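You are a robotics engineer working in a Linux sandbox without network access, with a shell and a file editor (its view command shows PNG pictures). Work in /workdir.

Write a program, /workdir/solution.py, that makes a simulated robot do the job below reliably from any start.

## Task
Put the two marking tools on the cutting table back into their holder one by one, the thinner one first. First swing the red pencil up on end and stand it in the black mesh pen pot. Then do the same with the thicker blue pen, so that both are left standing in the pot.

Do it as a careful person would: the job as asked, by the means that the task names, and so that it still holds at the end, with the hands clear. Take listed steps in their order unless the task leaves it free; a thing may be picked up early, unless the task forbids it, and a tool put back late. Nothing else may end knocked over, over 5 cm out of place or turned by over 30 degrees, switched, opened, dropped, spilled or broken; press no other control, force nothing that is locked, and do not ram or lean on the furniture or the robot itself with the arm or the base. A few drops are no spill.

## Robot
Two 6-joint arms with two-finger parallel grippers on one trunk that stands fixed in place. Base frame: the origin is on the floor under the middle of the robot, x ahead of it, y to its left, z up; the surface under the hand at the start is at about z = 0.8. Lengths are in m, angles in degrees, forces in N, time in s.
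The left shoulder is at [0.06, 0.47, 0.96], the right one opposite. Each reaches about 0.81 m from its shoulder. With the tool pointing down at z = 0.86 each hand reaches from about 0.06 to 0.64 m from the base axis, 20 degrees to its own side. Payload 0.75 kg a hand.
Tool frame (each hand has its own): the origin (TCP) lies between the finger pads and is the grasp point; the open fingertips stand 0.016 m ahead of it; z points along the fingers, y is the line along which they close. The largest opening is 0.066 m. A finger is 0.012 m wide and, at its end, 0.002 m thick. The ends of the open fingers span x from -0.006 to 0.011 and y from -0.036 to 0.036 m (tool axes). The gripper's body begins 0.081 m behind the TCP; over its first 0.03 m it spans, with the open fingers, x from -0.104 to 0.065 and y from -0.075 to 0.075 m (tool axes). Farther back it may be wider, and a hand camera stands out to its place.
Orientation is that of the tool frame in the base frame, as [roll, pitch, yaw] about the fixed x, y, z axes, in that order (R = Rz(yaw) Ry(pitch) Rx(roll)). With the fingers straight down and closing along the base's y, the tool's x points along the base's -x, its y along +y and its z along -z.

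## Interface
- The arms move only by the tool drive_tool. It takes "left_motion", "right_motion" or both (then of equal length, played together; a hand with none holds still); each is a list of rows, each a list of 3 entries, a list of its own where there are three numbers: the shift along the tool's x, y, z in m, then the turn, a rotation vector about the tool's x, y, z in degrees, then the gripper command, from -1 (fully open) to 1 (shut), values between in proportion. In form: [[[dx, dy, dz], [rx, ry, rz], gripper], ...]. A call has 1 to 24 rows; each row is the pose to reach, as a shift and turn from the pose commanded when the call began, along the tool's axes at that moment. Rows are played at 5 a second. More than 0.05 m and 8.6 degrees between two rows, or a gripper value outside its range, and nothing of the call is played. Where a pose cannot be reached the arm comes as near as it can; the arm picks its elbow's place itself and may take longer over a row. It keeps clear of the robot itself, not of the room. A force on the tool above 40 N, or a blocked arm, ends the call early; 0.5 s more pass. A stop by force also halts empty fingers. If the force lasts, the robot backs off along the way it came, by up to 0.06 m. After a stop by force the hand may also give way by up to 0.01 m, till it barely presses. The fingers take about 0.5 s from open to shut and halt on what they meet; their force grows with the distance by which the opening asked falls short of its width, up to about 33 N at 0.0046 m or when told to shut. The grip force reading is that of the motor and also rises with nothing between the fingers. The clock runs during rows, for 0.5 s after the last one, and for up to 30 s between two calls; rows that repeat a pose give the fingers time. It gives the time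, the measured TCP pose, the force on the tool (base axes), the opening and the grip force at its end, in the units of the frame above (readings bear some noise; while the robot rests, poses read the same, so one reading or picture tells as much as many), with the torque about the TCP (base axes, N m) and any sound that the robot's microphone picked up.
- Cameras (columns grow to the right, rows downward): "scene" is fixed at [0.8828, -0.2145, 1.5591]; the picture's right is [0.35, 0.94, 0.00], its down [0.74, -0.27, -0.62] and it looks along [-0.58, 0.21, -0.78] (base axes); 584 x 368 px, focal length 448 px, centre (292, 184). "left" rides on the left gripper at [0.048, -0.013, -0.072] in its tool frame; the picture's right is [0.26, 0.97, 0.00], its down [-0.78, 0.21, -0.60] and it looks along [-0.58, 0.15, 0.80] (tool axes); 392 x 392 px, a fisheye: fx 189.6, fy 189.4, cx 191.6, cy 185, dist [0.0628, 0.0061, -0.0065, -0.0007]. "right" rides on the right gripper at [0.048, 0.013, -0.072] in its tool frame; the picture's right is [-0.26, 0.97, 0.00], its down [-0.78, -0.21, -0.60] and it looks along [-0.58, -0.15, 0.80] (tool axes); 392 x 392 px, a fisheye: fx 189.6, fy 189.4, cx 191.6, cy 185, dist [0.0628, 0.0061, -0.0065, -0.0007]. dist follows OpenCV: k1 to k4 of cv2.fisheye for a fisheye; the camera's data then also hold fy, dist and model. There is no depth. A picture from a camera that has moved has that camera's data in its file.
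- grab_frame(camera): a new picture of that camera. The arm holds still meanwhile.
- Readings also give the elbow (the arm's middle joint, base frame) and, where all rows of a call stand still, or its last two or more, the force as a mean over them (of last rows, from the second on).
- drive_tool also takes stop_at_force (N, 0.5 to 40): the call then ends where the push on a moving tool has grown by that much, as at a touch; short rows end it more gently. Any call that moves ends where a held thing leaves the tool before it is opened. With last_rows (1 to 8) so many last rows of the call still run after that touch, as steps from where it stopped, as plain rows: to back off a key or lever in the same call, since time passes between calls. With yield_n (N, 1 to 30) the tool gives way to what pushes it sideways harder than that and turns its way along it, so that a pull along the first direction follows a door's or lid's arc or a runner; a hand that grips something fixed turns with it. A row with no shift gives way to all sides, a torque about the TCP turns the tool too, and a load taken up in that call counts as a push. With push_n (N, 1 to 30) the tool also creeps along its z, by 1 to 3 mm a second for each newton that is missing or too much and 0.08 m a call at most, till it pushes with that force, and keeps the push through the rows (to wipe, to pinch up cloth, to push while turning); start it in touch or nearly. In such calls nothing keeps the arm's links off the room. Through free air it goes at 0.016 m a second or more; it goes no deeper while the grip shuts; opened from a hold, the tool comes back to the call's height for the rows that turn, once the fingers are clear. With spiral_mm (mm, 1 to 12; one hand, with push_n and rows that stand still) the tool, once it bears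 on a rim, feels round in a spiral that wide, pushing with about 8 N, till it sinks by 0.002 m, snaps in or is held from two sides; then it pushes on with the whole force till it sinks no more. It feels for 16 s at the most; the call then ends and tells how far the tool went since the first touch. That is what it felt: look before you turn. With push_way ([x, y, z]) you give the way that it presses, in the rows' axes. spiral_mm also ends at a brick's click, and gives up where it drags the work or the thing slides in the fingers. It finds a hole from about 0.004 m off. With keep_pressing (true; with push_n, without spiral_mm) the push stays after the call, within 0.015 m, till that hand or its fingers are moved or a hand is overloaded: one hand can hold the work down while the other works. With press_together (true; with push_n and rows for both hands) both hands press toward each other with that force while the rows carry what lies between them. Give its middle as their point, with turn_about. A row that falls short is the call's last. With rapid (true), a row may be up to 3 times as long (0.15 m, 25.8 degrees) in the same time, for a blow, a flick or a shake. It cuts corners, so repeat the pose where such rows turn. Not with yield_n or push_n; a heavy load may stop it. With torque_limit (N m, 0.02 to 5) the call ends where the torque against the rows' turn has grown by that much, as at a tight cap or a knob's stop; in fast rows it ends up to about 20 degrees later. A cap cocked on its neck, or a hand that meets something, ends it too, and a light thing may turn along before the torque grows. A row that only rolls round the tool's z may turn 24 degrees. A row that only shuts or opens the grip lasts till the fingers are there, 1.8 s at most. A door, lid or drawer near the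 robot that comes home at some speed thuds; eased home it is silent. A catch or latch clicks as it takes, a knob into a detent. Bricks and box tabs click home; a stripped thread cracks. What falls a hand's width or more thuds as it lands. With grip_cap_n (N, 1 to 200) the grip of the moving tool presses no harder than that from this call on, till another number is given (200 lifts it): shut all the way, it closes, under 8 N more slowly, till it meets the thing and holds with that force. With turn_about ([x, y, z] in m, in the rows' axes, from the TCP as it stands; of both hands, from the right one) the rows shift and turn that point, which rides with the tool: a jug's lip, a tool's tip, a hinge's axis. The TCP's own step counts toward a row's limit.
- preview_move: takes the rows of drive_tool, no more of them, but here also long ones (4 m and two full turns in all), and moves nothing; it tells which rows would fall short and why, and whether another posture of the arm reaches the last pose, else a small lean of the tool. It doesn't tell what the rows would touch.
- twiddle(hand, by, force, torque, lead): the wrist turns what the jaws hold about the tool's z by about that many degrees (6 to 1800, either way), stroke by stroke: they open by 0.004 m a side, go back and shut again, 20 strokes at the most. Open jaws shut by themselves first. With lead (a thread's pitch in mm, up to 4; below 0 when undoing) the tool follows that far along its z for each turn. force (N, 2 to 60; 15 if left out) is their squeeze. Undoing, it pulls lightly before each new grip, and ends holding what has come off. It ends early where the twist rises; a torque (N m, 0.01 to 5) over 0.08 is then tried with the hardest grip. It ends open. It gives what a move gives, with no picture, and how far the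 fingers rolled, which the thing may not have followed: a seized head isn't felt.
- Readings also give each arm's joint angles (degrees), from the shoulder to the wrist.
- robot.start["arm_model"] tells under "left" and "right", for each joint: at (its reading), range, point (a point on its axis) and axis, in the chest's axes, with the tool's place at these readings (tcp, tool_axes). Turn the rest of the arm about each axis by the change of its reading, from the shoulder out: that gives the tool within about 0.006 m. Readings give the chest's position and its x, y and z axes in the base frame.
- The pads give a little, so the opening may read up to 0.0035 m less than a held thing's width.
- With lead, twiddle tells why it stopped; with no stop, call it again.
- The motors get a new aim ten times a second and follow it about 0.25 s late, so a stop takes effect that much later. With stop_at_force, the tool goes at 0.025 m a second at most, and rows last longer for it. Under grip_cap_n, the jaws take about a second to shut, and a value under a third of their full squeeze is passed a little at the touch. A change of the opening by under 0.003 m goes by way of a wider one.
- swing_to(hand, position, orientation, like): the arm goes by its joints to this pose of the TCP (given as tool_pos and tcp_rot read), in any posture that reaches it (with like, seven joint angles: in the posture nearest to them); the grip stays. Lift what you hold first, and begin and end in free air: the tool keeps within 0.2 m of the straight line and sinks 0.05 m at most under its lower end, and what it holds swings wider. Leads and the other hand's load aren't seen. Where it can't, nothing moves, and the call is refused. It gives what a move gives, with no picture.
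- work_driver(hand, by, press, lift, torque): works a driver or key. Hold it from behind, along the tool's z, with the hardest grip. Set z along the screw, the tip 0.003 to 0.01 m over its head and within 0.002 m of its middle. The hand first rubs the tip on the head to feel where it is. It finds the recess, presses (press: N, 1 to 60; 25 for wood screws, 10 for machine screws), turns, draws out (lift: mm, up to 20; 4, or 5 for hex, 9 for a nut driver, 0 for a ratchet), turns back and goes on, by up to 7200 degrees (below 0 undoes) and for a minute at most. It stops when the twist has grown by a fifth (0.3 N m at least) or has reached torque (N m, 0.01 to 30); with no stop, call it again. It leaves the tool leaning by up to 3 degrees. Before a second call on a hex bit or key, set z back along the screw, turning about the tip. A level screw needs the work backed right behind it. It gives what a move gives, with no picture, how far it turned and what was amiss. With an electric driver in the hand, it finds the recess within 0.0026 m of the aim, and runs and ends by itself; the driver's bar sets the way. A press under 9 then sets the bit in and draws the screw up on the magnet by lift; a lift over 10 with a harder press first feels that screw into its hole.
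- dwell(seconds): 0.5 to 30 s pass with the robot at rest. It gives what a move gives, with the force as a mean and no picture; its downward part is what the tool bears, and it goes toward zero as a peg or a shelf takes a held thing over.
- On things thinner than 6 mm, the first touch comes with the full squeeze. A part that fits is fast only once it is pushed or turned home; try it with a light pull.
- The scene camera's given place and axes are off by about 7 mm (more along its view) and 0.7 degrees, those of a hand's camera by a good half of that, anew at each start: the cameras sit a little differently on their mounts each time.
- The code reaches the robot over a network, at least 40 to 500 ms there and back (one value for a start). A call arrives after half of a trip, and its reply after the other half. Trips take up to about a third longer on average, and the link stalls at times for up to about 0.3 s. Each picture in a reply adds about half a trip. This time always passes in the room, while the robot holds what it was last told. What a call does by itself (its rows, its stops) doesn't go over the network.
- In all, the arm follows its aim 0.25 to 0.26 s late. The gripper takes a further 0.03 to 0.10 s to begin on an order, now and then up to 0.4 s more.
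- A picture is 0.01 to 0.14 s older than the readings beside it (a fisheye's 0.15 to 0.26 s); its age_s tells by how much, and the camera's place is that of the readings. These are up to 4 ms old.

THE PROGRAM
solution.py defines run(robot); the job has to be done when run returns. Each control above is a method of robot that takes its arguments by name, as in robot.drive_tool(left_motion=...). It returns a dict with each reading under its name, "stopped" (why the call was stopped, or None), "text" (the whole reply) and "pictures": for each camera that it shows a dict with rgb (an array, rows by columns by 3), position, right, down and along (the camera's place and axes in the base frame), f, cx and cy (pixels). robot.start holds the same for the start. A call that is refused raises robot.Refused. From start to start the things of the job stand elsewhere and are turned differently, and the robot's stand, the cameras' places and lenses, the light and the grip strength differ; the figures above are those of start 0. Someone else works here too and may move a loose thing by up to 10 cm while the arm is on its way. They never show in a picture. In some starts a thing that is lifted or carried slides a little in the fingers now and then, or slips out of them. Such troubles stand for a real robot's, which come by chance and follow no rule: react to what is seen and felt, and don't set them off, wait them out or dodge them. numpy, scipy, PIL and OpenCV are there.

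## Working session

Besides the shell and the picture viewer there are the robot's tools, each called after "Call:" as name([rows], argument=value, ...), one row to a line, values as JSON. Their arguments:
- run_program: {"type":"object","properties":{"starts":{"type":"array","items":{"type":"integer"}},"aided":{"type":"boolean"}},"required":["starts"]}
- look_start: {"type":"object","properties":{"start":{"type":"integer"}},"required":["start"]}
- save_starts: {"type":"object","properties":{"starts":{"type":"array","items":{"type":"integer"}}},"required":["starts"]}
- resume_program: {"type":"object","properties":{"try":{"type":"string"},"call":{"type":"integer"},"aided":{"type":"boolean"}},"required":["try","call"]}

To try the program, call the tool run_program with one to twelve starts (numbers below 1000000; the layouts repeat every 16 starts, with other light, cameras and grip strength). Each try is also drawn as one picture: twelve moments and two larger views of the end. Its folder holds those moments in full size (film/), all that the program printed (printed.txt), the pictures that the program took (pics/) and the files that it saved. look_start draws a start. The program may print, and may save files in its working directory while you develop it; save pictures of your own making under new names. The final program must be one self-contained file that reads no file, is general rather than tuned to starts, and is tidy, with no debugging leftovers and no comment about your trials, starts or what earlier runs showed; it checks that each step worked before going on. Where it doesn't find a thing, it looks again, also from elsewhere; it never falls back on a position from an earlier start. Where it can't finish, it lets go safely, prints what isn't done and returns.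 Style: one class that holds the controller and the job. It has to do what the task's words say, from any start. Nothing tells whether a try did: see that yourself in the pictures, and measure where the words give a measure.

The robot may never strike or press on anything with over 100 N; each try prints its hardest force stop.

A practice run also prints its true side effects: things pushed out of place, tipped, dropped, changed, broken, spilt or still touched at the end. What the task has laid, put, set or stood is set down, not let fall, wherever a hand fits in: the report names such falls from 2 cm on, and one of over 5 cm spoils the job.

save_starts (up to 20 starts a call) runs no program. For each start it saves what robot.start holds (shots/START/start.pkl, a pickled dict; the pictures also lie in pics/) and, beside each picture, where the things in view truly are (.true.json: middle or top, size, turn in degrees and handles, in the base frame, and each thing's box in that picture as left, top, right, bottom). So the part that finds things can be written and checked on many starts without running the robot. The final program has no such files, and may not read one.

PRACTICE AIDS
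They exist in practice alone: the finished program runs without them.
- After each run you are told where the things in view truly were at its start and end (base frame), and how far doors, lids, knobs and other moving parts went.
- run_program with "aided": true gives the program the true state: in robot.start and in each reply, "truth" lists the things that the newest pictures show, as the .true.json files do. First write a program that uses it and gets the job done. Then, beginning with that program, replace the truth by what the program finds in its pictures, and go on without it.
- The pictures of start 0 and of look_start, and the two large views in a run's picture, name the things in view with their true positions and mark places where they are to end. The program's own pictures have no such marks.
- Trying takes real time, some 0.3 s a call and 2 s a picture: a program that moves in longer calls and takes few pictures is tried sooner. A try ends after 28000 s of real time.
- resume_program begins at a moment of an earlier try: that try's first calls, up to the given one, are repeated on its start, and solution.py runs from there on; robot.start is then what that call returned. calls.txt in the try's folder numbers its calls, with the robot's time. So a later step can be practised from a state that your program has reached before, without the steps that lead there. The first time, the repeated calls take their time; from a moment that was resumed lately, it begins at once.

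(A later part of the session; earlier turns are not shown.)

View /tmp/ends.png

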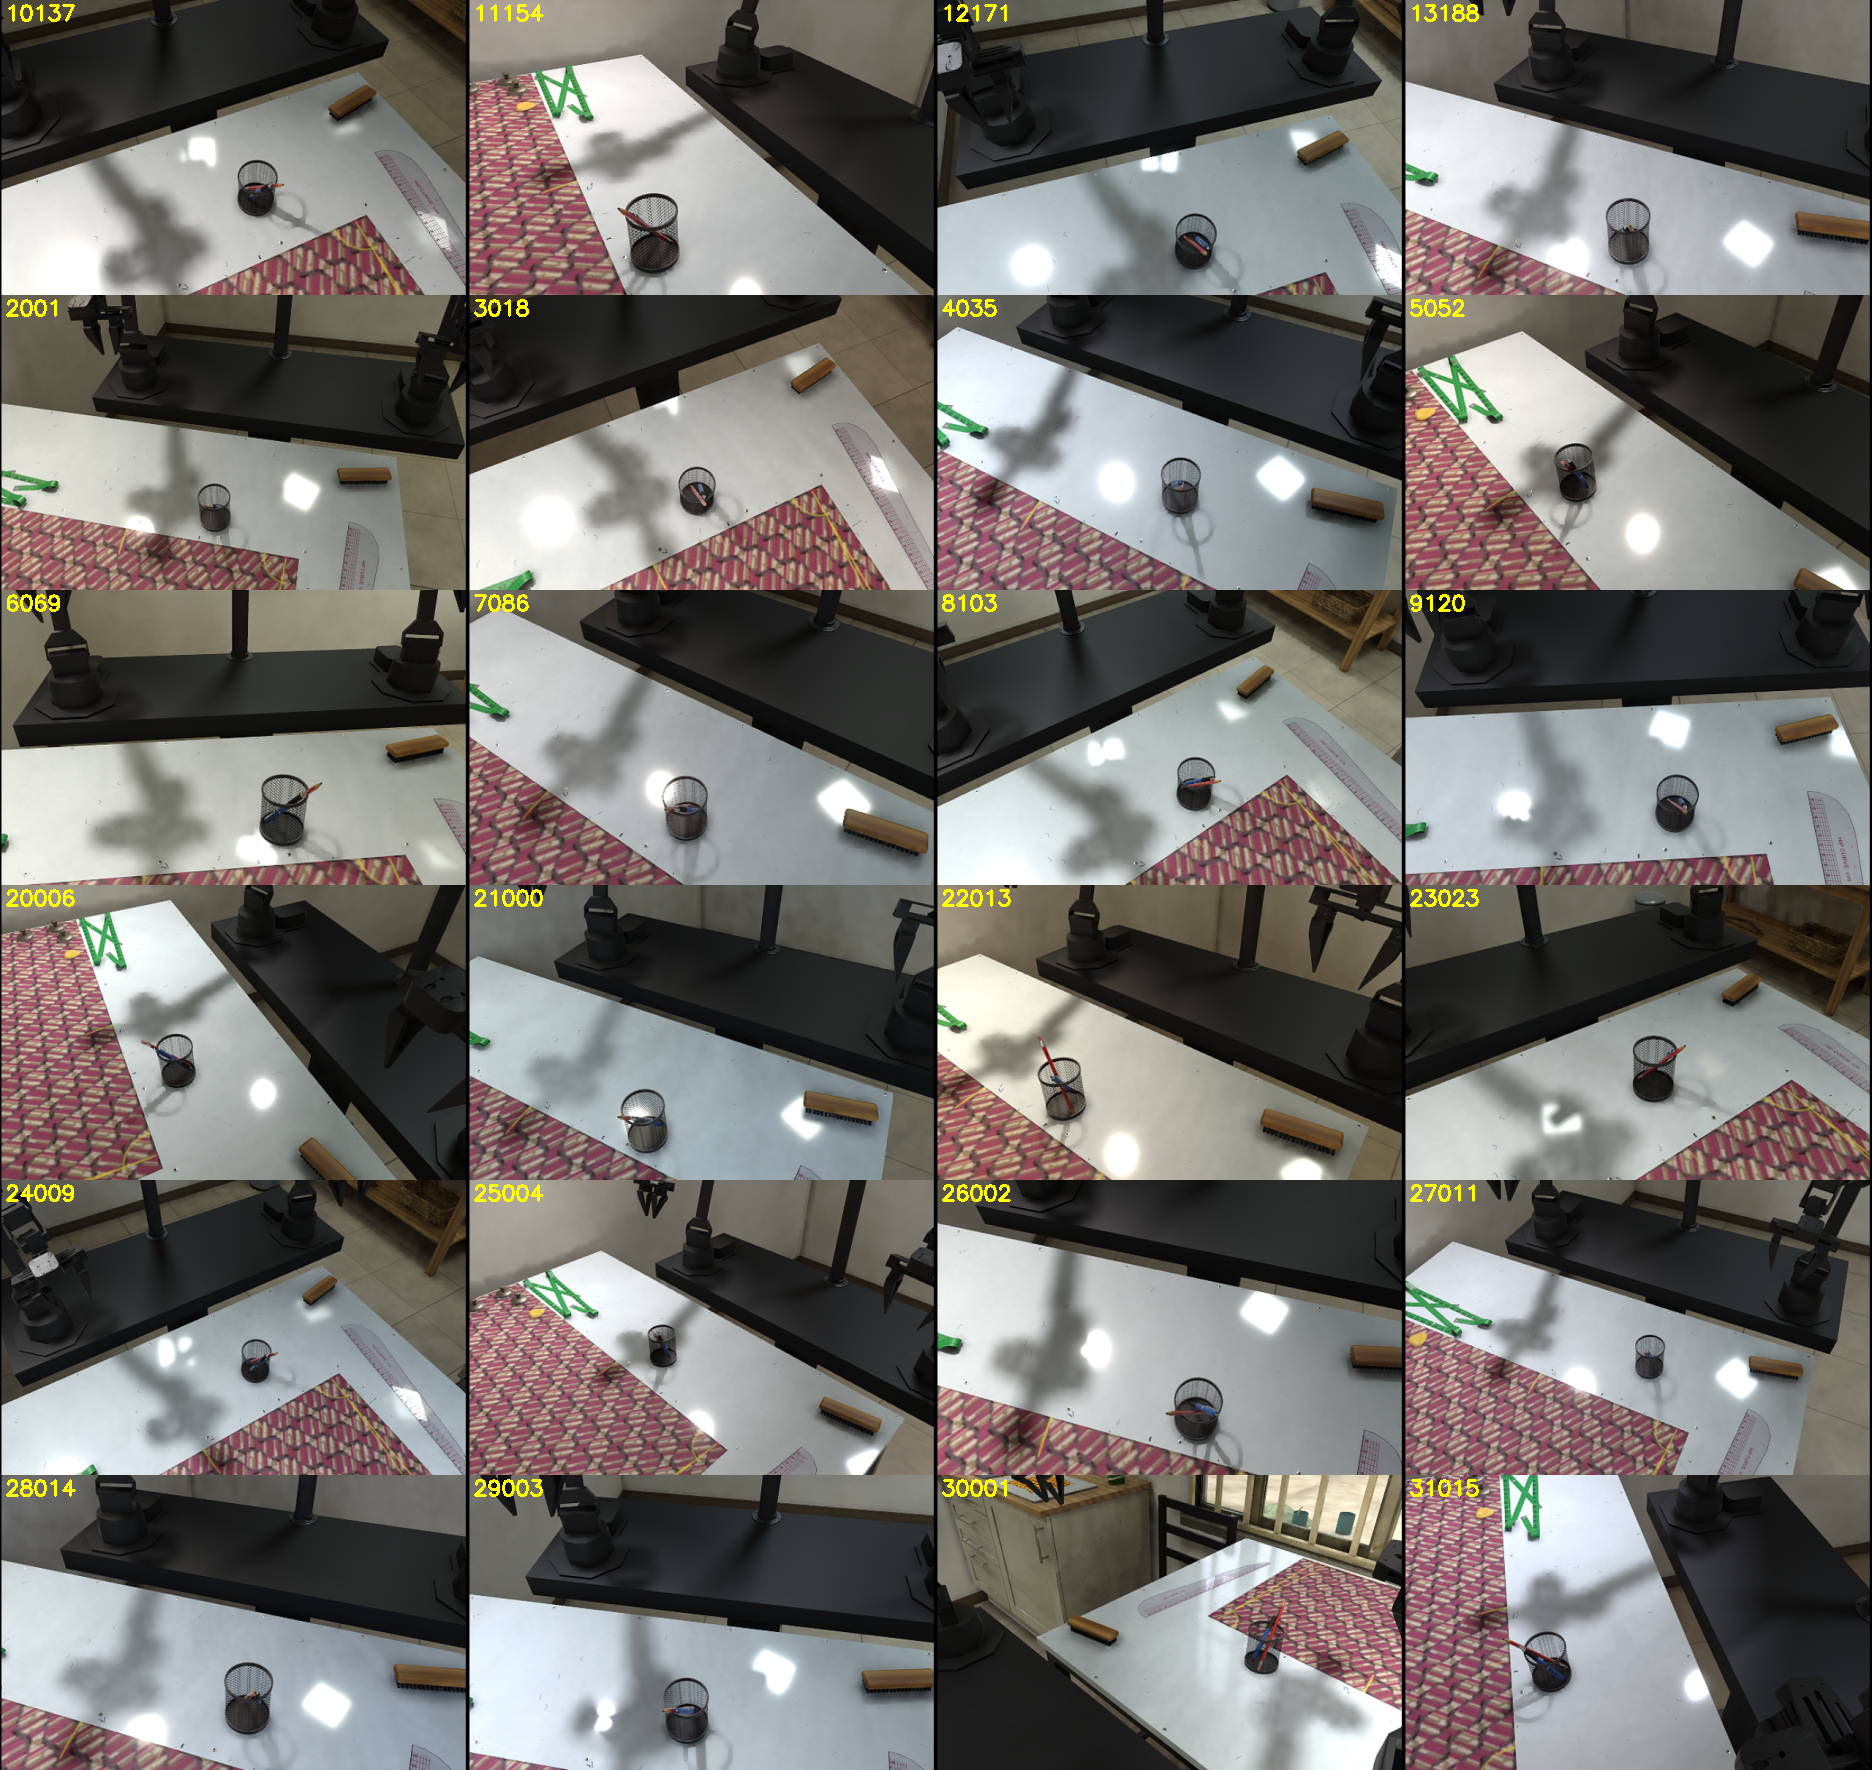

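```bash
cd /workdir && cmp solution.py dev/sol_final1.py && echo identical && python3 -c "import ast;t=ast.parse(open('solution.py').read());print([n.name for n in t.body if isinstance(n,(ast.ClassDef,ast.FunctionDef))])" && wc -l solution.py && grep -n -E "truth|open\(|pickle|imwrite|imread|\.save\(" solution.py; echo done
```

```text
identical
['unit', 'heading', 'bearing', 'between', 'at_height', 'apart', 'turn', 'turn_vector', 'triad', 'gaps', 'PenPotJob', 'run']
1051 solution.py
done
```

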